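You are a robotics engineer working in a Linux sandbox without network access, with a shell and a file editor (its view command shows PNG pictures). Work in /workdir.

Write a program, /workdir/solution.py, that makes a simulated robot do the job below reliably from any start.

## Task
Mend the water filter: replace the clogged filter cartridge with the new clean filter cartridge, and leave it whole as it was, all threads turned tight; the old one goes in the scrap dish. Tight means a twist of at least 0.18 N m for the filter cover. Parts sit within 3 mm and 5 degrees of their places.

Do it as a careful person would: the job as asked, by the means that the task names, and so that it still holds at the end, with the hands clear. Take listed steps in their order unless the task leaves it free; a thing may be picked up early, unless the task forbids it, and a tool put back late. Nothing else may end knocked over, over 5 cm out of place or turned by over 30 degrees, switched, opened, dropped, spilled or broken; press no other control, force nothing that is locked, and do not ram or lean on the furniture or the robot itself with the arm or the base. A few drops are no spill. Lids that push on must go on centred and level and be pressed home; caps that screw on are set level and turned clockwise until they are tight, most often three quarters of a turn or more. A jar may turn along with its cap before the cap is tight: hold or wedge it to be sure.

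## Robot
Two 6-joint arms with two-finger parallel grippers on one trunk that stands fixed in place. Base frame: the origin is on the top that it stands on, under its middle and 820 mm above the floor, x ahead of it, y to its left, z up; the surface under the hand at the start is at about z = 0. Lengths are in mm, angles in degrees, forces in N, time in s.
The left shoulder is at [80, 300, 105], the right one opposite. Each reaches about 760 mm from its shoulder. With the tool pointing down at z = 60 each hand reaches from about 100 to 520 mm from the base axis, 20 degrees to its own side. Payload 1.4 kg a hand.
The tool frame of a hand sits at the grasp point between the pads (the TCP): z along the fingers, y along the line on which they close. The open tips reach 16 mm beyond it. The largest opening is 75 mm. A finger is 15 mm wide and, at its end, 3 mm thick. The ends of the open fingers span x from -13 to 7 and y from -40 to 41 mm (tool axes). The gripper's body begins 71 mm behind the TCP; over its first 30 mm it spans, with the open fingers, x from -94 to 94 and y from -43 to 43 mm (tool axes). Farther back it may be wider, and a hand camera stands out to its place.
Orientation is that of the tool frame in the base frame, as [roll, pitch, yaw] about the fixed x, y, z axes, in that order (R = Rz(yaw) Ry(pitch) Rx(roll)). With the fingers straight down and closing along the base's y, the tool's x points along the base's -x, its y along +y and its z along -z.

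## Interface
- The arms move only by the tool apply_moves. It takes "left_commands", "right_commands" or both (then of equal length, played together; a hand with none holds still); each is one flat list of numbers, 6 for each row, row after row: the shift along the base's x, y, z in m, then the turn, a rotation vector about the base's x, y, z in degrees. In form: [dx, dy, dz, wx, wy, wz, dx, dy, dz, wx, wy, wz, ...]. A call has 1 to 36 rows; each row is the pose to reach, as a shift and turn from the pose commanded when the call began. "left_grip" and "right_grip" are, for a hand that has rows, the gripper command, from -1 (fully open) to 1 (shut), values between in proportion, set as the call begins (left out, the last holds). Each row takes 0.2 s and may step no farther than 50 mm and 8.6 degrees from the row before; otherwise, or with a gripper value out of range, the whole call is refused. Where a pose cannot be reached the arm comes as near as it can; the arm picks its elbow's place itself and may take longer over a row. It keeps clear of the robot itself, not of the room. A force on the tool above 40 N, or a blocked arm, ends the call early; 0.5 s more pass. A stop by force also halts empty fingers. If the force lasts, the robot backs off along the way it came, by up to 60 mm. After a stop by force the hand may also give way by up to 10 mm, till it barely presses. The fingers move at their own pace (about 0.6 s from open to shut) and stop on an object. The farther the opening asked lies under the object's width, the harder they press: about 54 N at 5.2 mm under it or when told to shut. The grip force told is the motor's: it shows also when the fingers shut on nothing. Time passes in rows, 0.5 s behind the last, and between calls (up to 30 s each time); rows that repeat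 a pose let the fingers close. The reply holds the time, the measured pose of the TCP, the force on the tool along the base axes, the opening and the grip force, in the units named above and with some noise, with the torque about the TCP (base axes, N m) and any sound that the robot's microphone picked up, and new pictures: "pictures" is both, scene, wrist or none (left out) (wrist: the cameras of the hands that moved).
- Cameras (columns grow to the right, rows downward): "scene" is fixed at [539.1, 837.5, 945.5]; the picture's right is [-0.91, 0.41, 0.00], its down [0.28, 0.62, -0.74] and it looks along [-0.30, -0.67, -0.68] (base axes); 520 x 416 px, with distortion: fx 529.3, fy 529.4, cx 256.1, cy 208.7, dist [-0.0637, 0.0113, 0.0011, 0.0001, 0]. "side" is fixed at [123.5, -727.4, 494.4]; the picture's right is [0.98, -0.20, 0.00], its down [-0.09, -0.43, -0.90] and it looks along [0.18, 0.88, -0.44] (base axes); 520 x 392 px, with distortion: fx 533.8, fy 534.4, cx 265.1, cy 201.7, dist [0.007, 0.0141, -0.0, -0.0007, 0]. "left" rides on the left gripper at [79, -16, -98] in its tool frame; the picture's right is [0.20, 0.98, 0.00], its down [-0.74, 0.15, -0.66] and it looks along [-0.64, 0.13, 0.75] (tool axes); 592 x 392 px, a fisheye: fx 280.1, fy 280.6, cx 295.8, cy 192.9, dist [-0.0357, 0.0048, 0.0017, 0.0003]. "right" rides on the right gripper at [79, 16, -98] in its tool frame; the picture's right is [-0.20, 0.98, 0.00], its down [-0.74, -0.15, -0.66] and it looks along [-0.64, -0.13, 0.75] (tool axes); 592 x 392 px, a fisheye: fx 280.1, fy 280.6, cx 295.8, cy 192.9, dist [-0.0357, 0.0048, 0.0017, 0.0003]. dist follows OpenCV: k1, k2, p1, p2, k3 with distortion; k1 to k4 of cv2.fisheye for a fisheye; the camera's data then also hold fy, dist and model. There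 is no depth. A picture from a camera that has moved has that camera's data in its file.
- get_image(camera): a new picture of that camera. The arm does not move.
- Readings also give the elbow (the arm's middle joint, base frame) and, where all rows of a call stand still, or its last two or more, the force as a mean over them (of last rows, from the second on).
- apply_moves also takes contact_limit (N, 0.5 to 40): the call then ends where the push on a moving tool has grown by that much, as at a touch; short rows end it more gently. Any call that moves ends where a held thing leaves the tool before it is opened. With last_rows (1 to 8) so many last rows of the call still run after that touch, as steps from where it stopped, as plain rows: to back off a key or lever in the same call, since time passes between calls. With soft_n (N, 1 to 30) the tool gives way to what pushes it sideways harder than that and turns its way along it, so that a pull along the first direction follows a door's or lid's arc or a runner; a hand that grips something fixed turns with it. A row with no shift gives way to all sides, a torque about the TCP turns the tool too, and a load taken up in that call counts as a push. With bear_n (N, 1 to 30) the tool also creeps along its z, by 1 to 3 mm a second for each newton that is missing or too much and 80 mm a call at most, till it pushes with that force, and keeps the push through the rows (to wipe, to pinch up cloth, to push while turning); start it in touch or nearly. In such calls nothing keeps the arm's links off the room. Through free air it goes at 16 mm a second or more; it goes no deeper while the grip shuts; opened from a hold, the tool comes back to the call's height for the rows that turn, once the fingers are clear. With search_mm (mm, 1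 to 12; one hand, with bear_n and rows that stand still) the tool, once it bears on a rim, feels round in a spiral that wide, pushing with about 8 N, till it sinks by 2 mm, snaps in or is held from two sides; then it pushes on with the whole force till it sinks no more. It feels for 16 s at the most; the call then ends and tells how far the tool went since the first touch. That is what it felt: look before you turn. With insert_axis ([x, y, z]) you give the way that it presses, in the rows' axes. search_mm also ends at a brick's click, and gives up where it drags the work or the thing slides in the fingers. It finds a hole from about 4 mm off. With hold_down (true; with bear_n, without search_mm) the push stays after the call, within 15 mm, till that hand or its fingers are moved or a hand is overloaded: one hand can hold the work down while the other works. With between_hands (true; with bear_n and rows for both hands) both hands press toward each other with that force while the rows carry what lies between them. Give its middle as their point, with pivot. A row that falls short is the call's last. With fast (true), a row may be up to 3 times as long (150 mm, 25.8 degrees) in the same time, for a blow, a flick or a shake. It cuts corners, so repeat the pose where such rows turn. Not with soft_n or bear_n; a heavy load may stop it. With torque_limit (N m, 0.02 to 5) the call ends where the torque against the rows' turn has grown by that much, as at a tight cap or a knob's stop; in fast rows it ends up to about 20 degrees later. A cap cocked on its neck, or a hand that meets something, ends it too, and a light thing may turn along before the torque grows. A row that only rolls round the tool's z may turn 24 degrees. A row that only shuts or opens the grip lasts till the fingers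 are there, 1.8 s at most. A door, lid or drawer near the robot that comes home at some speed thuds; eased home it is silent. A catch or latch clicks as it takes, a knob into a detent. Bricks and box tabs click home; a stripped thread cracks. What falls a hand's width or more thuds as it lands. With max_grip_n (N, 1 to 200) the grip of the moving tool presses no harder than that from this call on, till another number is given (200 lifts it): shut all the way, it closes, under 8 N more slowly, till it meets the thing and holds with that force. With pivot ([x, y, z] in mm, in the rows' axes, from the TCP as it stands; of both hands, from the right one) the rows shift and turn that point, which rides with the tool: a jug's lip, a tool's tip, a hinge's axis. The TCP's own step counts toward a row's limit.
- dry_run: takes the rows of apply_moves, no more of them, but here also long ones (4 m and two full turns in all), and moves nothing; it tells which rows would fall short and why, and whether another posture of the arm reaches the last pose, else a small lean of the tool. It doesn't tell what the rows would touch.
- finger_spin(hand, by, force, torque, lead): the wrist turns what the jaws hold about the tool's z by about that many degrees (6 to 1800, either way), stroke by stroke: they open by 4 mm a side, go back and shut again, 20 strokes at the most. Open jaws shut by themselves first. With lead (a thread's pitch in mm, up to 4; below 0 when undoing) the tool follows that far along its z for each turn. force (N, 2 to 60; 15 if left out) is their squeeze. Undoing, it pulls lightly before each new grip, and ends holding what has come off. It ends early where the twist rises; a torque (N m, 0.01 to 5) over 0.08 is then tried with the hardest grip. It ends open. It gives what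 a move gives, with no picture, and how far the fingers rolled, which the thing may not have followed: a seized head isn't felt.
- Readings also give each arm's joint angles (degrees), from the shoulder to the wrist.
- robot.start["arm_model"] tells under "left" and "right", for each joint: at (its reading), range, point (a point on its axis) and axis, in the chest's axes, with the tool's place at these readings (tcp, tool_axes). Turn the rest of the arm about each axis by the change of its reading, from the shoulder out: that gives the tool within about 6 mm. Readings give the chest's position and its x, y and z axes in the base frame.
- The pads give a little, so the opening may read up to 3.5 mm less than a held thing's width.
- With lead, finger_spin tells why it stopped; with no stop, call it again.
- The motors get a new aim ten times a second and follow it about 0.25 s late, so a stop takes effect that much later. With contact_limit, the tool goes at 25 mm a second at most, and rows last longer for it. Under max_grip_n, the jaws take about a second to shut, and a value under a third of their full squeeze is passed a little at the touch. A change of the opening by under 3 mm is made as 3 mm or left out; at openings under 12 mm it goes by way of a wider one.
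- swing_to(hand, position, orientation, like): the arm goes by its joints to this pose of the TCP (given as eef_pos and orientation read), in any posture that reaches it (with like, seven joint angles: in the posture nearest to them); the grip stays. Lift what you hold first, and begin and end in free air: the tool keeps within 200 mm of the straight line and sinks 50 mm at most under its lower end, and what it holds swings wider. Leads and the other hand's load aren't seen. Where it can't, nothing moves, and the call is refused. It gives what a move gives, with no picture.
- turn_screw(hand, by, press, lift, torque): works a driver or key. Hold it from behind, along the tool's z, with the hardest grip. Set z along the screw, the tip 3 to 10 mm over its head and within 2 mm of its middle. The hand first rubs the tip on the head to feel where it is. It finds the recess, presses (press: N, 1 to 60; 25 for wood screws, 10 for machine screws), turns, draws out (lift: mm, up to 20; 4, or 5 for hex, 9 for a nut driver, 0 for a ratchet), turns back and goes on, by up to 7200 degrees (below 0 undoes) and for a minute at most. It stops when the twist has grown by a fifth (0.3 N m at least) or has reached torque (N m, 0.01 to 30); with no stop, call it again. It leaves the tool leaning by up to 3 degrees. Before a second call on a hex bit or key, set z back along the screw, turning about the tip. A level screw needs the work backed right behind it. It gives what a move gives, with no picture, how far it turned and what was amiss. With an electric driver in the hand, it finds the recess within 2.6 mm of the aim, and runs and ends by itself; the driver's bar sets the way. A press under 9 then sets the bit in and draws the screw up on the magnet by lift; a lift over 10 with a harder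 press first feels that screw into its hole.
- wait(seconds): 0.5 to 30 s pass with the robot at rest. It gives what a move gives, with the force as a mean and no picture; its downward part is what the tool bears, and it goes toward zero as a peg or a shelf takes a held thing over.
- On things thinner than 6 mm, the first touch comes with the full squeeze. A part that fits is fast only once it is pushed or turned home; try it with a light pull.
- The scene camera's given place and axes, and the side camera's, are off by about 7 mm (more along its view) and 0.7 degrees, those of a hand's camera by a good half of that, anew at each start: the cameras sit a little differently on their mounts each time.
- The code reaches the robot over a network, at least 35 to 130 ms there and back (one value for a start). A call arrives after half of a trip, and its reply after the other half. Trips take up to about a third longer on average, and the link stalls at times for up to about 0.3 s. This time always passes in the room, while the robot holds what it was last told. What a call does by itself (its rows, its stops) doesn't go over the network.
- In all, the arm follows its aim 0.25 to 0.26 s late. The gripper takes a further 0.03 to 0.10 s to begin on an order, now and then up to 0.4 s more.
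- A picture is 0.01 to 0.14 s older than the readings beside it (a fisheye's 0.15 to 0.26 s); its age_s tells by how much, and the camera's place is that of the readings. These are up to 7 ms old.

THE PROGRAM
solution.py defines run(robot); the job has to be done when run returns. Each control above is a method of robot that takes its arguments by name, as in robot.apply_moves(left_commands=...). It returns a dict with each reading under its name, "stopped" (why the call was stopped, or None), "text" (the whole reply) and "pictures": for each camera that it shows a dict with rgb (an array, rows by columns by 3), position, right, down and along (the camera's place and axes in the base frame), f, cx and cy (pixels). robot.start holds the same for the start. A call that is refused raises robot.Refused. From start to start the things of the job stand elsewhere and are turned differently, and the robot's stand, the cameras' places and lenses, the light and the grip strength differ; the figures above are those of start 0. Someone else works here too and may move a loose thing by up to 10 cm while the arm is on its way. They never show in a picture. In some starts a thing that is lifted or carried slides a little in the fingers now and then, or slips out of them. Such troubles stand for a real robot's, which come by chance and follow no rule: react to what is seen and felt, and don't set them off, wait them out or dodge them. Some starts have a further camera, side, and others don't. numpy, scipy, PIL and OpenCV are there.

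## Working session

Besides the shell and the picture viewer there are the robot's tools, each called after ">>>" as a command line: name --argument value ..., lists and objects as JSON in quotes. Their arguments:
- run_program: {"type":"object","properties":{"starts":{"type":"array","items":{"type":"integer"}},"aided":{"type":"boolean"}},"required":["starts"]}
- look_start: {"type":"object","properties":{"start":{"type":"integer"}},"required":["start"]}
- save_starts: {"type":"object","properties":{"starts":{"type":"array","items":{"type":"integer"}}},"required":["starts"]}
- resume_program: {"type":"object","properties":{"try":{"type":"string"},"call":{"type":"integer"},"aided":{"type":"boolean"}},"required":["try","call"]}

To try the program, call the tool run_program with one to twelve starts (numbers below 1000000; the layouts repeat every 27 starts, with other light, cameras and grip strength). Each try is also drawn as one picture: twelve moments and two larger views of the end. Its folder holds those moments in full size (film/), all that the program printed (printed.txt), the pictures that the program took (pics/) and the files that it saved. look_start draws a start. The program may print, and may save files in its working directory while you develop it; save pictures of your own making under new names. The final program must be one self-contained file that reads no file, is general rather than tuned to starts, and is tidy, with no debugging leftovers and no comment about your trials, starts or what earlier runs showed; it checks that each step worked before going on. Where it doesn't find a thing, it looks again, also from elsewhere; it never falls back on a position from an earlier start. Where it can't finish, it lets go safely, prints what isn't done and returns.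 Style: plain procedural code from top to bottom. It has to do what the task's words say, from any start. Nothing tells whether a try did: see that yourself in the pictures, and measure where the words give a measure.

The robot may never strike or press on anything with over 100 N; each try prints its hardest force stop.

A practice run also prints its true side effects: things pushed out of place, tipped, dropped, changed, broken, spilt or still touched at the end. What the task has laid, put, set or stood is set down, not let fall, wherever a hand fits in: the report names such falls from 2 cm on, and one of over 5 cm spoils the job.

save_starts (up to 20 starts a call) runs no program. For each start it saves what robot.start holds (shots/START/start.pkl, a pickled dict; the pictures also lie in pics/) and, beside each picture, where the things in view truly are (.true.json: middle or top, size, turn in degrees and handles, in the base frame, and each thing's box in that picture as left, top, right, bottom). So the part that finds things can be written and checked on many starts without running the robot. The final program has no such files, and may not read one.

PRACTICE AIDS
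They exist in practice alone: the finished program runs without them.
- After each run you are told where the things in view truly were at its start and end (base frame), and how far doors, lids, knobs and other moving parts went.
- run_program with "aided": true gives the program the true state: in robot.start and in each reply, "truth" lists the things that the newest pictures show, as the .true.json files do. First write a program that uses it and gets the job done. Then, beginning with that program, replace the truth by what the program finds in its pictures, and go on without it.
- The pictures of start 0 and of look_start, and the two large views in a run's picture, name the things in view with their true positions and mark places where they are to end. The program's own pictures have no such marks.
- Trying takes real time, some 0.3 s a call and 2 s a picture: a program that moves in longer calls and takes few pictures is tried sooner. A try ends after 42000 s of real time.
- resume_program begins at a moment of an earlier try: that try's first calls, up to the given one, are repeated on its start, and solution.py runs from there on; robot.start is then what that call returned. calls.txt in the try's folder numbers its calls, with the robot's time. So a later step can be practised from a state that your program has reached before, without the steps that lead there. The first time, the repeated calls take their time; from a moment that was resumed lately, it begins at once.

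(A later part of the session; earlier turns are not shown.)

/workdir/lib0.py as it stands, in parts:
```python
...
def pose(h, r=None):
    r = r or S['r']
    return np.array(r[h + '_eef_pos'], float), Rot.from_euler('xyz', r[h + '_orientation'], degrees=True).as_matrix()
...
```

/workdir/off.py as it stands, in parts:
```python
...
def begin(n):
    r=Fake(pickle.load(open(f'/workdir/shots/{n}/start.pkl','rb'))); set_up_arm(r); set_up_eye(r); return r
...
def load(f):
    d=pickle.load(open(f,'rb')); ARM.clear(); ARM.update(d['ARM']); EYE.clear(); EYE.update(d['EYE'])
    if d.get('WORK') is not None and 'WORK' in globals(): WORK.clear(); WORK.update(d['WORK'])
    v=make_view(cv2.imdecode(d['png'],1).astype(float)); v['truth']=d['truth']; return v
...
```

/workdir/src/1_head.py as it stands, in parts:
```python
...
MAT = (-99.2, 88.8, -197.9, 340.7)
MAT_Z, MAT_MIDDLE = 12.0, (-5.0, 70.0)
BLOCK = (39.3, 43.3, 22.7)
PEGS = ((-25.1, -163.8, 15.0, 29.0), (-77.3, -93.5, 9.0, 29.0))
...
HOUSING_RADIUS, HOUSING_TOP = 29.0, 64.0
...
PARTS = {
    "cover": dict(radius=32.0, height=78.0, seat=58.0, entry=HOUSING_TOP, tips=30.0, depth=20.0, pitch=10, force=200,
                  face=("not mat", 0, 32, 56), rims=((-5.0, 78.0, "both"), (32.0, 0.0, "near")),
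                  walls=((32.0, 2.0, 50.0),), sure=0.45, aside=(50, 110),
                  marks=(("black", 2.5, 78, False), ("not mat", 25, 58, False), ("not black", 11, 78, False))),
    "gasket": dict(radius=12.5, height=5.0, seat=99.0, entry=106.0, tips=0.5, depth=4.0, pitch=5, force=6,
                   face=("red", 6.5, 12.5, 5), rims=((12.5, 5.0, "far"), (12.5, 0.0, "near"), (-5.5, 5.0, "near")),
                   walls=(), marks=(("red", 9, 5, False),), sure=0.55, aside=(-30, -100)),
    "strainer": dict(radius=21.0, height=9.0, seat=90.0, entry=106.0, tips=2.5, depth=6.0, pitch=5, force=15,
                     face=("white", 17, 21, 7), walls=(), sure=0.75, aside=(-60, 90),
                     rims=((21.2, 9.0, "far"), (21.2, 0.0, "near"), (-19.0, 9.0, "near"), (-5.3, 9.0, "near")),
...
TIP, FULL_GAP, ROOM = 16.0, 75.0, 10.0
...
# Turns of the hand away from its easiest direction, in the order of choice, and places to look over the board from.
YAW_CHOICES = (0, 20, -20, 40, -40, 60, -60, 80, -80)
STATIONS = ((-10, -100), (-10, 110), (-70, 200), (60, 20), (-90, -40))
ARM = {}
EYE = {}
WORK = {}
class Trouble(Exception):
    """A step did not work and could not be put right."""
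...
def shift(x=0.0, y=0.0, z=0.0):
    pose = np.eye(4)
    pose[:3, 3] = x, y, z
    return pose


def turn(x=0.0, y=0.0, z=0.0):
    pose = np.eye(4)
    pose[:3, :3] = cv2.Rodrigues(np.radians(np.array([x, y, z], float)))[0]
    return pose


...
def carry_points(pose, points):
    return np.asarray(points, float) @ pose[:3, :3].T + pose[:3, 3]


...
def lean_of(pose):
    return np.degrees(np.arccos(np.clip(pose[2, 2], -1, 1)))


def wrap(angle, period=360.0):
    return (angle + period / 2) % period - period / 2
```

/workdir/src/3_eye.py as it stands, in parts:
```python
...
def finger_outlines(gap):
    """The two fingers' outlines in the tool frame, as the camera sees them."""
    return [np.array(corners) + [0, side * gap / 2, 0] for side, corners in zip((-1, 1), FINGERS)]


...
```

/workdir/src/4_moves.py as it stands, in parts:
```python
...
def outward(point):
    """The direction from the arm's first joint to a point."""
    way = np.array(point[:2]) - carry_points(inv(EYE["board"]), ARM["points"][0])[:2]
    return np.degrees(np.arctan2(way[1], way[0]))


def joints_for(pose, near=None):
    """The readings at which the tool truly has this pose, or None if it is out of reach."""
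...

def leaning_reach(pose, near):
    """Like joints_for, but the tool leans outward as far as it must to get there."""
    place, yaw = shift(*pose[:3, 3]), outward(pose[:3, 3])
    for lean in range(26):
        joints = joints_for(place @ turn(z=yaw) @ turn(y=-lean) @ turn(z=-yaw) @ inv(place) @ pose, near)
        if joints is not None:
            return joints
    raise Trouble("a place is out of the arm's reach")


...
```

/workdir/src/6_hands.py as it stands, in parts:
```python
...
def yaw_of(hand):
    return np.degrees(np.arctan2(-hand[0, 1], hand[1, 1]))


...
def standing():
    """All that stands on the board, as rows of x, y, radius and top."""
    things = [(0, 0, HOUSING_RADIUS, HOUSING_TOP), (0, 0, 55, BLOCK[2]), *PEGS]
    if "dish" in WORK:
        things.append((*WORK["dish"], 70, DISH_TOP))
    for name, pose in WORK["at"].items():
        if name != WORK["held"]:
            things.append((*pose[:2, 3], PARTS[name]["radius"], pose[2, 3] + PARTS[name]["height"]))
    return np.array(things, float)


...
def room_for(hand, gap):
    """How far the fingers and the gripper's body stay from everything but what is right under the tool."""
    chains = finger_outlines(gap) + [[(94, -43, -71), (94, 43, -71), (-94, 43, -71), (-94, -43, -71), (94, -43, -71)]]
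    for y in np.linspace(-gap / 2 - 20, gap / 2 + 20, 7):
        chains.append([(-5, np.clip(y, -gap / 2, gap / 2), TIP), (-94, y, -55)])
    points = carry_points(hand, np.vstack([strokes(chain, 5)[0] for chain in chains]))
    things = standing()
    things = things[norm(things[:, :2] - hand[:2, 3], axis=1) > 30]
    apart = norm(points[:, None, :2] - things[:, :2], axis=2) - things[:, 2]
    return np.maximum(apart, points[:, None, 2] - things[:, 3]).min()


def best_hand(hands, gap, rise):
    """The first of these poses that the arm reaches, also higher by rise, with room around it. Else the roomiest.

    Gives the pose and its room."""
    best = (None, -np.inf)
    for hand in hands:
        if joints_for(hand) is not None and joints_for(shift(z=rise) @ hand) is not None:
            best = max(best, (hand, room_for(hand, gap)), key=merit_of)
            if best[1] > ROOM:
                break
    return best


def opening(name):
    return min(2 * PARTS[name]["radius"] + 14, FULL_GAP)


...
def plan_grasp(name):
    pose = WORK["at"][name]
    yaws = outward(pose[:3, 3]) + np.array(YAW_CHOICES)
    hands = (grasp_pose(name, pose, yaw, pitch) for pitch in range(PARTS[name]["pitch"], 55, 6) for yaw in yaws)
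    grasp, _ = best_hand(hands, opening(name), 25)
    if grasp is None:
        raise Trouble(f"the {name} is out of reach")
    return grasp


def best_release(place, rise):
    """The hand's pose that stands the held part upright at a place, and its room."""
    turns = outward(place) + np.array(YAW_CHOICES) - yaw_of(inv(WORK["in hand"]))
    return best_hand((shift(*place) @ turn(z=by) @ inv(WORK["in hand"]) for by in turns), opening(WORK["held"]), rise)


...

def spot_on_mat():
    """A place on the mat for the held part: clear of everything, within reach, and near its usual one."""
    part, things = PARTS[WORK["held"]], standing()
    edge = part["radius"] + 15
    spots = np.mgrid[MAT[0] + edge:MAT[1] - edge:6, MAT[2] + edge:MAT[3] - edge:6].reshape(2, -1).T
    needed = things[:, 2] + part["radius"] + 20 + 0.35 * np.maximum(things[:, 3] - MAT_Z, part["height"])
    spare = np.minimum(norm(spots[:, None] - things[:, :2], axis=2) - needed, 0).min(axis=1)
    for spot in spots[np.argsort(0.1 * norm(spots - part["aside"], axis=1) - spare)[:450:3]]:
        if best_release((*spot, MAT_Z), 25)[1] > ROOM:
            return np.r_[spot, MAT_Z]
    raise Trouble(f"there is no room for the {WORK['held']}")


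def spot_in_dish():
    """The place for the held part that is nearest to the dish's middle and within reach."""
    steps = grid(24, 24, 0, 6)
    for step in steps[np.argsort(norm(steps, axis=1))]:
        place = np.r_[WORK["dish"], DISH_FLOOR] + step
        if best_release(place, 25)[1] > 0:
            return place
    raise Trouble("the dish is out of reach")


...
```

View /workdir/tmp/v.png

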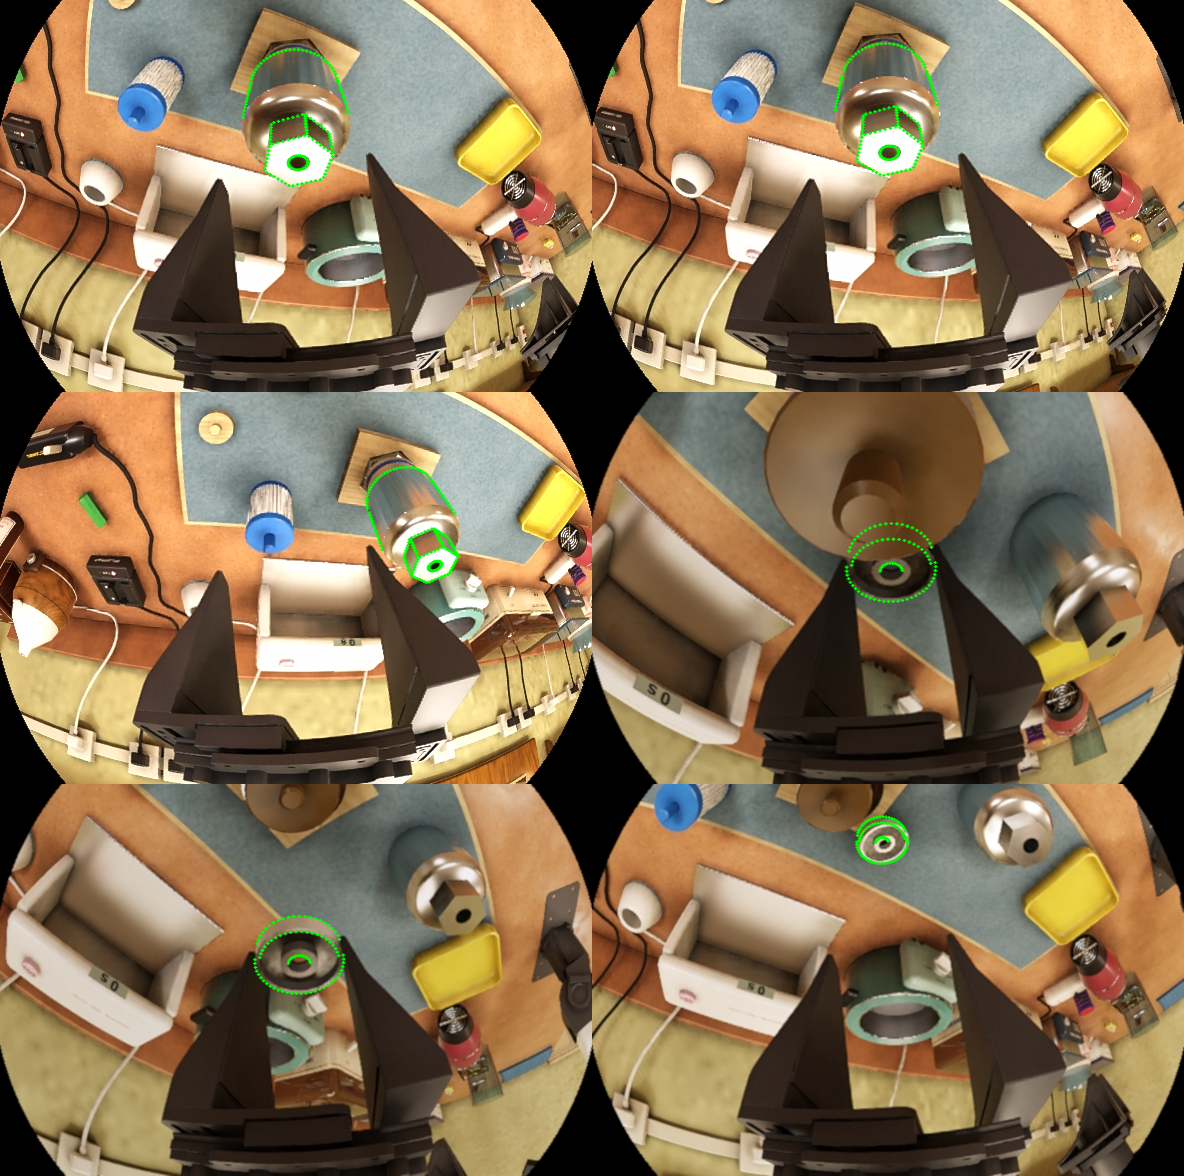

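```bash
cd /workdir && python3 - <<'EOF'
p='src/1_head.py'; s=open(p).read()
s=s.replace('marks=(("black", 2.5, 78, False)','marks=(("dark", 2.5, 78, False)')
open(p,'w').write(s)
p='src/6_hands.py'; s=open(p).read()
a=s.index('def spot_on_mat'); b=s.index('def spot_in_dish')
s=s[:a]+'''def spot_on_mat():
    """A place on the mat for the held part: clear of everything, within reach, and near its usual one."""
    part, things = PARTS[WORK["held"]], standing()
    edge = part["radius"] + 12
    spots = np.mgrid[MAT[0] + edge:MAT[1] - edge:10, MAT[2] + edge:MAT[3] - edge:10].reshape(2, -1).T
    apart = norm(spots[:, None] - things[:, :2], axis=2) - things[:, 2] - part["radius"]
    lack = np.maximum(20 + 0.35 * np.maximum(things[:, 3] - MAT_Z, part["height"]) - apart, 0).max(axis=1)
    order = np.argsort(0.1 * norm(spots - part["aside"], axis=1) + lack)
    for room in (ROOM, 0):
        for spot in spots[order][apart[order].min(axis=1) > room]:
            if best_release((*spot, MAT_Z), 25)[1] > room:
                return np.r_[spot, MAT_Z]
    raise Trouble(f"there is no room for the {WORK['held']}")


'''+s[b:]
s=s.replace('''    chains = finger_outlines(gap) + [[(94, -43, -71), (94, 43, -71), (-94, 43, -71), (-94, -43, -71), (94, -43, -71)]]
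''','''    chains = finger_outlines(gap) + [[(-94, y, -71), (100, y, -71)] for y in (-43, -15, 15, 43)]
''')
open(p,'w').write(s)
EOF
cat > t14.py <<'EOF'
from off import *
import off
from multiprocessing import Pool
off.say=lambda *a:None
def setup(n):
    begin(n); T={}
    for f in glob.glob(f'shots/{n}/pics/*.true.json'):
        for x in json.load(open(f))['things']: T[x['name']]=x
    c=T['filter cover']; EYE['board']=shift(*c['centre'][:2])@turn(z=c['yaw']+90)
    WORK.clear(); WORK.update({'held':None,'in hand':np.eye(4),'dish':np.array([-43,272.]),'at':{k:shift(z=PARTS[k]['seat']) for k in PARTS}})
    WORK['at']['new cartridge']=shift(50,-109,12); return c
def one(n):
    c=setup(n); s=f"{n} {c['centre'][:2]}"; t=time.time()
    for name,goal in [("cover", "mat"), ("gasket", "mat"), ("strainer", "mat"), ("old cartridge", "dish"),("new cartridge", "filter"), ("strainer", "filter"), ("gasket", "filter"),('cover','filter')]:
        try:
            g=plan_grasp(name); r=room_for(g,opening(name)); dy=wrap(yaw_of(g)-outward(WORK['at'][name][:3,3])); WORK['held']=name; WORK['in hand']=inv(g)@WORK['at'][name]
            p=spot_on_mat() if goal=='mat' else spot_in_dish() if goal=='dish' else np.array([0,0,PARTS[name]['seat']])
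            h,r2=best_release(p,15); WORK['at'][name]=shift(*p); WORK['held']=None
            s+=f" |{name[:3]} "+(f"{p[0]:.0f},{p[1]:.0f} r{r2:.0f} y{wrap(yaw_of(h)-outward(p)):.0f}" if goal!='filter' else f"p{180-lean_of(g):.0f} r{r:.0f} y{dy:.0f}")
        except Trouble as e: s+=f' TROUBLE {e}'; break
    return s+f' {time.time()-t:.0f}s'
if __name__=='__main__':
    for s in Pool(2).map(one,range(27)): print(s)
EOF
python3 t14.py
```

```text
0 [303.0, -89.0] |cov 35,136 r13 y20 |gas -35,-113 r12 y40 |str -66,85 r11 y20 |old -43,272 r44 y0 |new p5 r35 y0 |str p5 r11 y20 |gas p5 r12 y40 |cov p10 r13 y20 0s
1 [283.0, -89.0] |cov 35,136 r11 y20 |gas -35,-113 r12 y40 |str -66,115 r14 y0 |old -43,272 r39 y0 |new p5 r35 y0 |str p5 r14 y0 |gas p5 r12 y40 |cov p10 r11 y20 0s
2 [307.0, -85.0] |cov 35,136 r37 y-20 |gas -35,-113 r10 y40 |str -66,95 r15 y20 |old -43,272 r50 y0 |new p5 r35 y0 |str p5 r15 y20 |gas p5 r13 y-20 |cov p10 r37 y-20 0s
3 [301.0, -49.0] |cov 25,136 r34 y-20 |gas -35,-113 r12 y40 |str -66,95 r12 y20 |old -43,272 r38 y0 |new p5 r35 y0 |str p5 r12 y20 |gas p5 r12 y40 |cov p10 r34 y-20 0s
4 [303.0, -20.0] |cov -35,126 r30 y0 |gas -35,-113 r12 y40 |str 54,85 r3 y-40 |old -43,266 r25 y-20 |new p5 r35 y0 |str p29 r10 y80 |gas p5 r12 y40 |cov p10 r28 y0 4s
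5 [312.0, -18.0] |cov -35,126 r33 y0 |gas -35,-113 r12 y40 |str 54,85 r3 y-60 |old -49,272 r36 y-20 |new p5 r35 y0 |str p29 r10 y80 |gas p5 r11 y-20 |cov p10 r32 y0 4s
6 [303.0, -59.0] |cov 35,136 r12 y20 |gas -35,-113 r12 y40 |str -66,85 r13 y20 |old -43,272 r46 y0 |new p5 r35 y0 |str p5 r13 y20 |gas p5 r12 y40 |cov p10 r12 y20 0s
7 [290.0, -105.0] |cov 35,136 r13 y20 |gas -35,-113 r12 y40 |str -66,115 r10 y0 |old -43,272 r42 y0 |new p5 r35 y0 |str p5 r10 y0 |gas p5 r10 y-20 |cov p10 r13 y20 0s
8 [304.0, -44.0] |cov 25,136 r38 y-20 |gas -35,-113 r11 y40 |str -66,105 r12 y20 |old -43,272 r42 y0 |new p5 r35 y0 |str p5 r12 y20 |gas p5 r11 y-20 |cov p10 r38 y-20 0s
9 [291.0, -82.0] |cov 35,136 r11 y20 |gas -35,-113 r12 y40 |str -66,115 r14 y0 |old -43,272 r39 y0 |new p5 r35 y0 |str p5 r14 y0 |gas p5 r12 y40 |cov p10 r11 y20 0s
10 [315.0, -56.0] |cov 35,126 r22 y-20 |gas -35,-113 r12 y40 |str -66,85 r13 y20 |old -43,272 r50 y0 |new p5 r35 y0 |str p5 r13 y20 |gas p5 r12 y40 |cov p10 r22 y-20 0s
11 [303.0, -98.0] |cov 35,136 r13 y20 |gas -35,-113 r12 y40 |str -66,85 r10 y20 |old -43,272 r43 y0 |new p5 r35 y0 |str p5 r10 y20 |gas p5 r12 y40 |cov p10 r13 y20 0s
12 [240.0, -51.0] |cov 35,136 r13 y-20 |gas -35,-113 r11 y20 |str -66,105 r15 y0 |old -43,272 r32 y0 |new p5 r36 y0 |str p5 r15 y0 |gas p5 r11 y20 |cov p10 r13 y-20 0s
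13 [302.0, -43.0] |cov 35,126 r22 y-20 |gas -35,-113 r12 y40 |str -66,85 r14 y20 |old -43,272 r50 y0 |new p5 r35 y0 |str p5 r14 y20 |gas p5 r12 y40 |cov p10 r22 y-20 0s
14 [298.0, -63.0] |cov 35,136 r10 y20 |gas -35,-113 r11 y40 |str -66,85 r13 y20 |old -43,272 r49 y0 |new p5 r35 y0 |str p5 r13 y20 |gas p5 r11 y-20 |cov p10 r10 y20 0s
15 [314.0, -39.0] |cov 5,136 r11 y0 |gas -35,-113 r12 y40 |str -66,115 r0 y40 |old -43,272 r23 y0 |new p5 r35 y0 |str p35 r13 y-40 |gas p5 r11 y-20 |cov p10 r11 y0 3s
16 [306.0, -94.0] |cov 35,136 r13 y20 |gas -35,-113 r12 y40 |str -66,85 r11 y20 |old -43,272 r44 y0 |new p5 r35 y0 |str p5 r11 y20 |gas p5 r12 y40 |cov p10 r13 y20 0s
17 [307.0, -95.0] |cov 35,136 r11 y20 |gas -35,-113 r12 y40 |str -66,85 r14 y20 |old -43,272 r46 y0 |new p5 r35 y0 |str p5 r14 y20 |gas p5 r11 y-20 |cov p10 r11 y20 0s
18 [304.0, -96.0] |cov 35,136 r13 y20 |gas -35,-113 r12 y40 |str -66,85 r11 y20 |old -43,272 r44 y0 |new p5 r35 y0 |str p5 r11 y20 |gas p5 r10 y-20 |cov p10 r13 y20 0s
19 [292.0, -90.0] |cov 35,136 r12 y20 |gas -35,-113 r12 y40 |str -66,85 r13 y20 |old -43,272 r45 y0 |new p5 r35 y0 |str p5 r13 y20 |gas p5 r11 y-20 |cov p10 r12 y20 0s
20 [310.0, -69.0] |cov 35,136 r11 y20 |gas -35,-113 r12 y40 |str -66,85 r14 y20 |old -43,272 r49 y0 |new p5 r35 y0 |str p5 r14 y20 |gas p5 r11 y-20 |cov p10 r11 y20 0s
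21 [302.0, -128.0] |cov 35,136 r11 y20 |gas -35,-113 r11 y40 |str -66,85 r15 y20 |old -43,272 r46 y0 |new p5 r35 y0 |str p5 r15 y20 |gas p5 r13 y-20 |cov p10 r11 y20 0s
22 [306.0, -40.0] |cov 15,136 r33 y-20 |gas -35,-113 r12 y40 |str -66,125 r11 y20 |old -43,272 r33 y0 |new p5 r35 y0 |str p5 r11 y20 |gas p5 r11 y-20 |cov p10 r33 y-20 1s
23 [307.0, -22.0] |cov -35,126 r32 y0 |gas -35,-113 r12 y40 |str 54,85 r3 y-40 |old -43,272 r31 y-20 |new p5 r35 y0 |str p29 r10 y80 |gas p5 r10 y-20 |cov p10 r32 y0 4s
24 [293.0, -83.0] |cov 35,136 r12 y20 |gas -35,-113 r12 y40 |str -66,115 r12 y0 |old -43,272 r41 y0 |new p5 r35 y0 |str p5 r12 y0 |gas p5 r12 y40 |cov p10 r12 y20 0s
25 [293.0, -64.0] |cov 35,136 r13 y20 |gas -35,-113 r12 y40 |str -66,85 r12 y20 |old -43,272 r45 y0 |new p5 r35 y0 |str p5 r12 y20 |gas p5 r12 y40 |cov p10 r13 y20 0s
26 [315.0, -67.0] |cov 25,136 r31 y-20 |gas -35,-113 r12 y40 |str -66,85 r10 y20 |old -43,272 r35 y0 |new p5 r35 y0 |str p5 r10 y20 |gas p5 r12 y40 |cov p10 r31 y-20 0s
```

```bash
cd /workdir && python3 - <<'EOF'
p='src/1_head.py'; s=open(p).read()
s=s.replace('aside=(-30, -100)','aside=(-70, 70)').replace('aside=(-60, 90)','aside=(-25, -100)')
open(p,'w').write(s)
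p='src/6_hands.py'; s=open(p).read()
s=s.replace('''    things = [(0, 0, HOUSING_RADIUS, HOUSING_TOP), (0, 0, 55, BLOCK[2]), *PEGS]
''','''    things = [(0, 0, HOUSING_RADIUS, HOUSING_TOP), *PEGS]
    things += [(x * (BLOCK[0] - 12), y * (BLOCK[1] - 12), 15, BLOCK[2]) for x in (-1, 0, 1) for y in (-1, 0, 1)]
''').replace('order = np.argsort(0.1 *','order = np.argsort(0.3 *')
open(p,'w').write(s)
EOF
python3 t14.py | cut -c1-175; python3 -c "
from off import *
begin(0); print(ARM['points'],ARM['tool'])"
```

```text
0 [303.0, -89.0] |cov 35,126 r21 y-20 |gas -75,67 r16 y20 |str -26,-115 r10 y40 |old -43,272 r48 y0 |new p5 r36 y0 |str p5 r10 y40 |gas p5 r16 y20 |cov p10 r21 y-20 0s
1 [283.0, -89.0] |cov 35,126 r15 y-20 |gas -75,67 r13 y20 |str -26,-115 r11 y40 |old -43,272 r41 y0 |new p5 r36 y0 |str p5 r11 y40 |gas p5 r13 y20 |cov p10 r15 y-20 0s
2 [307.0, -85.0] |cov 35,126 r30 y-20 |gas -75,67 r15 y20 |str -26,-115 r11 y60 |old -43,272 r55 y0 |new p5 r36 y0 |str p5 r11 y60 |gas p5 r15 y20 |cov p10 r30 y-20 0s
3 [301.0, -49.0] |cov 35,126 r23 y-20 |gas -75,67 r16 y20 |str -26,-115 r11 y40 |old -43,272 r51 y0 |new p5 r36 y0 |str p5 r11 y40 |gas p5 r16 y20 |cov p10 r23 y-20 0s
4 [303.0, -20.0] |cov 5,126 r36 y-20 |gas -75,97 r12 y20 |str -26,-115 r11 y40 |old -43,272 r25 y0 |new p5 r36 y0 |str p5 r11 y40 |gas p5 r12 y20 |cov p10 r36 y-20 1s
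5 [312.0, -18.0] |cov -5,126 r14 y0 |gas -75,-53 r15 y60 |str -26,-105 r1 y40 |old -43,272 r19 y0 |new p5 r36 y0 |str p5 r13 y-40 |gas p5 r15 y60 |cov p10 r14 y0 4s
6 [303.0, -59.0] |cov 35,126 r22 y-20 |gas -75,67 r16 y20 |str -26,-115 r11 y40 |old -43,272 r49 y0 |new p5 r36 y0 |str p5 r11 y40 |gas p5 r16 y20 |cov p10 r22 y-20 0s
7 [290.0, -105.0] |cov 35,126 r20 y-20 |gas -75,67 r16 y20 |str -66,125 r18 y0 |old -43,272 r45 y0 |new p5 r36 y0 |str p5 r18 y0 |gas p5 r16 y20 |cov p10 r20 y-20 1s
8 [304.0, -44.0] |cov 35,126 r28 y-20 |gas -75,67 r15 y20 |str -66,125 r16 y0 |old -43,272 r55 y0 |new p5 r36 y0 |str p5 r16 y0 |gas p5 r15 y20 |cov p10 r28 y-20 1s
9 [291.0, -82.0] |cov 35,126 r15 y-20 |gas -75,67 r13 y20 |str -26,-115 r11 y40 |old -43,272 r42 y0 |new p5 r36 y0 |str p5 r11 y40 |gas p5 r13 y20 |cov p10 r15 y-20 0s
10 [315.0, -56.0] |cov 35,126 r22 y-20 |gas -75,67 r16 y20 |str -26,-115 r11 y40 |old -43,272 r50 y0 |new p5 r36 y0 |str p5 r11 y40 |gas p5 r16 y20 |cov p10 r22 y-20 0s
11 [303.0, -98.0] |cov 35,126 r20 y-20 |gas -75,67 r16 y20 |str -26,-115 r11 y40 |old -43,272 r46 y0 |new p5 r36 y0 |str p5 r11 y40 |gas p5 r16 y20 |cov p10 r20 y-20 0s
12 [240.0, -51.0] |cov 35,126 r39 y-40 |gas -75,67 r15 y0 |str -66,125 r18 y0 |old -43,272 r34 y0 |new p5 r36 y0 |str p5 r18 y0 |gas p5 r15 y0 |cov p10 r39 y-40 1s
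13 [302.0, -43.0] |cov 35,126 r22 y-20 |gas -75,67 r16 y20 |str -26,-115 r11 y40 |old -43,272 r50 y0 |new p5 r36 y0 |str p5 r11 y40 |gas p5 r16 y20 |cov p10 r22 y-20 0s
14 [298.0, -63.0] |cov 35,126 r26 y-20 |gas -75,67 r15 y20 |str -66,125 r16 y0 |old -43,272 r53 y0 |new p5 r36 y0 |str p5 r16 y0 |gas p5 r15 y20 |cov p10 r26 y-20 1s
15 [314.0, -39.0] |cov 15,126 r34 y-20 |gas -75,77 r11 y20 |str -66,145 r11 y0 |old -43,272 r36 y0 |new p5 r36 y0 |str p5 r11 y0 |gas p5 r11 y20 |cov p10 r34 y-20 1s
16 [306.0, -94.0] |cov 35,126 r21 y-20 |gas -75,67 r16 y20 |str -26,-115 r10 y40 |old -43,272 r47 y0 |new p5 r36 y0 |str p5 r10 y40 |gas p5 r16 y20 |cov p10 r21 y-20 0s
17 [307.0, -95.0] |cov 35,126 r24 y-20 |gas -75,67 r16 y20 |str -66,125 r16 y0 |old -43,272 r50 y0 |new p5 r36 y0 |str p5 r16 y0 |gas p5 r16 y20 |cov p10 r24 y-20 1s
18 [304.0, -96.0] |cov 35,126 r21 y-20 |gas -75,67 r16 y20 |str -26,-115 r10 y40 |old -43,272 r47 y0 |new p5 r36 y0 |str p5 r10 y40 |gas p5 r16 y20 |cov p10 r21 y-20 0s
19 [292.0, -90.0] |cov 35,126 r23 y-20 |gas -75,67 r16 y20 |str -66,125 r16 y0 |old -43,272 r49 y0 |new p5 r36 y0 |str p5 r16 y0 |gas p5 r16 y20 |cov p10 r23 y-20 1s
20 [310.0, -69.0] |cov 35,126 r25 y-20 |gas -75,67 r16 y20 |str -66,125 r16 y0 |old -43,272 r52 y0 |new p5 r36 y0 |str p5 r16 y0 |gas p5 r16 y20 |cov p10 r25 y-20 1s
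21 [302.0, -128.0] |cov 35,126 r26 y-20 |gas -75,67 r16 y20 |str -26,-115 r11 y60 |old -43,272 r50 y0 |new p5 r36 y0 |str p5 r11 y60 |gas p5 r16 y20 |cov p10 r26 y-20 0s
22 [306.0, -40.0] |cov 25,126 r31 y-20 |gas -75,67 r14 y20 |str -66,115 r12 y20 |old -43,272 r46 y0 |new p5 r36 y0 |str p5 r12 y20 |gas p5 r14 y20 |cov p10 r31 y-20 1s
23 [307.0, -22.0] |cov 5,126 r36 y-20 |gas -75,97 r12 y20 |str -26,-115 r10 y40 |old -43,272 r27 y0 |new p5 r36 y0 |str p5 r10 y40 |gas p5 r12 y20 |cov p10 r36 y-20 1s
24 [293.0, -83.0] |cov 35,126 r17 y-20 |gas -75,67 r15 y20 |str -26,-115 r11 y40 |old -43,272 r44 y0 |new p5 r36 y0 |str p5 r11 y40 |gas p5 r15 y20 |cov p10 r17 y-20 0s
25 [293.0, -64.0] |cov 35,126 r21 y-20 |gas -75,67 r16 y20 |str -26,-115 r11 y40 |old -43,272 r48 y0 |new p5 r36 y0 |str p5 r11 y40 |gas p5 r16 y20 |cov p10 r21 y-20 0s
26 [315.0, -67.0] |cov 35,126 r20 y-20 |gas -75,67 r16 y20 |str -26,-115 r12 y40 |old -43,272 r48 y0 |new p5 r36 y0 |str p5 r12 y40 |gas p5 r16 y20 |cov p10 r20 y-20 0s
[[  60.1 -299.9   64.1]
 [  80.1 -299.7  105. ]
 [ 195.6 -298.4  342.4]
 [ 447.2 -295.6  360.1]
 [ 485.2 -295.2  285.3]
 [ 445.1 -295.1  250.8]] [[  -1.      0.     -0.02  398.5 ]
 [   0.      1.      0.01 -293.  ]
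 [   0.02    0.01   -1.    120.7 ]
 [   0.      0.      0.      1.  ]]
```

```bash
cd /workdir && python3 - <<'EOF'
p='src/1_head.py'; s=open(p).read()
s=s.replace('YAW_CHOICES = (0, 20, -20, 40, -40, 60, -60, 80, -80)','YAW_CHOICES = np.array(sorted(range(96, -97, -12), key=abs))')
open(p,'w').write(s)
p='src/6_hands.py'; s=open(p).read()
s=s.replace('np.array(YAW_CHOICES)','YAW_CHOICES')
s=s.replace('''        if joints_for(hand) is not None and joints_for(shift(z=rise) @ hand) is not None:
''','''        if within_reach(hand) and within_reach(shift(z=rise) @ hand):
''').replace('for room in (ROOM, 0):','for room in (ROOM, ROOM / 2, 0):')
open(p,'w').write(s)
p='src/4_moves.py'; s=open(p).read()
s=s.replace('''def leaning_reach''','''def within_reach(pose):
    """Whether the arm gets to a pose, and without coming too near to its own foot."""
    return norm(carry_points(EYE["board"], pose[:3, 3])[:2] - ARM["points"][0, :2]) > 170 and joints_for(pose) is not None


def leaning_reach''')
open(p,'w').write(s)
EOF
python3 t14.py | cut -c1-175 | awk -F'|' '{print $1,$2,$3,$4,$5,$7,$8,$9}' | sed -n '1p;4,6p;13p;16p;22,24p'
cat > t15.py <<'EOF'
from t14 import *
import t14
_s=t14.setup
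def job(k):
    rng=np.random.default_rng(k)
    def st(n):
        c=_s(n)
        while True:
            p=np.array([50,-109])+rng.uniform(-100,100,2)
            if norm(p-[50,-109])<100 and p[0]<70 and p[1]>-180 and norm(p)>75 and all(norm(p-q[:2])>q[2]+22 for q in np.array(PEGS)): break
        WORK['at']['new cartridge']=shift(*p,12); c['centre']=[round(v) for v in p]; return c
    t14.setup=st
    return one([5,4,23,12,21,0][k%6])
for s in Pool(2).map(job,range(18)): print(s)
EOF
python3 t15.py | cut -c1-175
```

```text
0 [303.0, -89.0]  cov 35,126 r28 y-24  gas -75,67 r15 y12  str -36,-105 r12 y-96  old -43,272 r48 y0  str p5 r11 y-24  gas p5 r15 y12  cov p10 r28 y-24 0s
3 [301.0, -49.0]  cov 35,126 r29 y-24  gas -75,67 r15 y12  str -36,-105 r12 y-96  old -43,272 r51 y0  str p5 r11 y-24  gas p5 r15 y12  cov p10 r29 y-24 0s
4 [303.0, -20.0]  cov 5,126 r24 y-12  gas -75,87 r12 y24  str -36,-105 r12 y-96  old -43,272 r25 y0  str p5 r11 y-24  gas p5 r12 y24  cov p10 r24 y-12 1s
5 [312.0, -18.0]  cov -5,126 r14 y0  gas -75,-43 r12 y48  str -36,-105 r11 y-96  old -43,272 r19 y0  str p5 r12 y-24  gas p5 r12 y48  cov p10 r14 y0 3s
12 [240.0, -51.0]  cov 35,126 r13 y-24  gas -75,67 r15 y0  str -26,-115 r11 y36  old -43,272 r34 y0  str p5 r11 y36  gas p5 r15 y0  cov p10 r13 y-24 0s
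15 [314.0, -39.0]  cov 15,126 r22 y-12  gas -75,67 r12 y24  str -36,-105 r11 y-96  old -43,272 r36 y0  str p5 r12 y-24  gas p5 r12 y24  cov p10 r22 y-12 1s
21 [302.0, -128.0]  cov 35,126 r11 y-12  gas -75,67 r15 y12  str -36,-105 r10 y-84  old -43,272 r50 y0  str p5 r11 y-12  gas p5 r15 y12  cov p10 r11 y-12 0s
22 [306.0, -40.0]  cov 25,126 r18 y-12  gas -75,67 r16 y24  str -26,-115 r11 y48  old -43,272 r46 y0  str p5 r11 y48  gas p5 r16 y24  cov p10 r18 y-12 1s
23 [307.0, -22.0]  cov 5,126 r26 y-12  gas -75,87 r12 y24  str -36,-105 r11 y-96  old -43,272 r27 y0  str p5 r11 y-24  gas p5 r12 y24  cov p10 r26 y-12 1s
5 [10, -124] |cov -5,126 r14 y0 |gas -75,-43 r12 y48 |str -66,-135 r8 y72 |old -43,272 r19 y0 |new p5 r28 y0 |str p11 r11 y-60 |gas p5 r12 y48 |cov p10 r14 y0 7s
4 [12, -124] |cov 5,126 r24 y-12 |gas -75,87 r12 y24 |str -66,-135 r9 y84 |old -43,272 r25 y0 |new p5 r31 y0 |str p11 r11 y-72 |gas p5 r12 y24 |cov p10 r24 y-12 5s
23 [5, -78] |cov 5,126 r26 y-12 |gas -75,87 r12 y24 |str 44,-165 r17 y0 |old -43,272 r27 y0 |new p5 r12 y-12 |str p5 r44 y0 |gas p5 r12 y24 |cov p10 r26 y-12 1s
12 [-31, -122] |cov 35,126 r13 y-24 |gas -75,67 r15 y0 |str 54,-105 r11 y36 |old -43,272 r34 y0 |new p5 r25 y0 |str p5 r28 y0 |gas p5 r15 y0 |cov p10 r13 y-24 0s
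21 [-14, -87] |cov 35,126 r11 y-12 |gas -75,67 r15 y12 |str 44,-155 r12 y0 |old -43,272 r50 y0 |new p5 r15 y0 |str p5 r53 y0 |gas p5 r15 y12 |cov p10 r11 y-12 0s
0 [53, -152] |cov 35,126 r28 y-24 |gas -75,67 r15 y12 |str -16,-95 r12 y-12 |old -43,272 r48 y0 |new p5 r41 y0 |str p5 r12 y-12 |gas p5 r15 y12 |cov p10 r28 y-24 0s
5 [58, -140] |cov -5,126 r14 y0 |gas -75,-43 r12 y48 |str -26,-115 r11 y48 |old -43,272 r19 y0 |new p5 r46 y0 |str p5 r11 y48 |gas p5 r12 y48 |cov p10 r14 y0 3s
4 [11, -153] |cov 5,126 r24 y-12 |gas -75,87 r12 y24 |str -36,-95 r11 y-24 |old -43,272 r25 y0 |new p5 r25 y0 |str p5 r12 y-24 |gas p5 r12 y24 |cov p10 r24 y-12 1s
23 [38, -134] |cov 5,126 r26 y-12 |gas -75,87 r12 y24 |str -36,-115 r8 y36 |old -43,272 r27 y0 |new p5 r36 y0 |str p11 r11 y-96 |gas p5 r12 y24 |cov p10 r26 y-12 5s
12 [-45, -122] |cov 35,126 r13 y-24 |gas -75,67 r15 y0 |str 44,-115 r12 y36 |old -43,272 r34 y0 |new p5 r25 y0 |str p5 r28 y0 |gas p5 r15 y0 |cov p10 r13 y-24 0s
21 [65, -58] |cov 35,126 r11 y-12 |gas -75,67 r15 y12 |str -16,-95 r13 y-60 |old -43,272 r50 y0 |new p5 r22 y0 |str p5 r12 y-12 |gas p5 r15 y12 |cov p10 r11 y-12 0s
0 [-24, -109] |cov 35,126 r28 y-24 |gas -75,67 r15 y12 |str 54,-155 r13 y12 |old -43,272 r48 y0 |new p5 r25 y0 |str p5 r58 y0 |gas p5 r15 y12 |cov p10 r28 y-24 0s
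5 [20, -163] |cov -5,126 r14 y0 |gas -75,-43 r12 y48 |str -26,-95 r13 y-24 |old -43,272 r19 y0 |new p5 r26 y0 |str p5 r13 y-24 |gas p5 r12 y48 |cov p10 r14 y0 3s
4 [-34, -121] |cov 5,126 r24 y-12 |gas -75,87 r12 y24 |str 54,-105 r11 y48 |old -43,272 r25 y0 |new p5 r25 y0 |str p5 r29 y0 |gas p5 r12 y24 |cov p10 r24 y-12 1s
23 [43, -95] |cov 5,126 r26 y-12 |gas -75,87 r12 y24 |str -36,-105 r11 y-96 |old -43,272 r27 y0 |new p5 r32 y0 |str p5 r11 y-24 |gas p5 r12 y24 |cov p10 r26 y-12 1s
12 [64, -180] |cov 35,126 r13 y-24 |gas -75,67 r15 y0 |str -16,-95 r11 y-24 |old -43,272 r34 y0 |new p5 r56 y0 |str p5 r11 y-24 |gas p5 r15 y0 |cov p10 r13 y-24 0s
21 [63, -123] |cov 35,126 r11 y-12 |gas -75,67 r15 y12 |str -26,-115 r10 y48 |old -43,272 r50 y0 |new p5 r50 y0 |str p5 r10 y48 |gas p5 r15 y12 |cov p10 r11 y-12 1s
0 [62, -135] |cov 35,126 r28 y-24 |gas -75,67 r15 y12 |str -26,-115 r11 y48 |old -43,272 r48 y0 |new p5 r50 y0 |str p5 r11 y48 |gas p5 r15 y12 |cov p10 r28 y-24 1s
```

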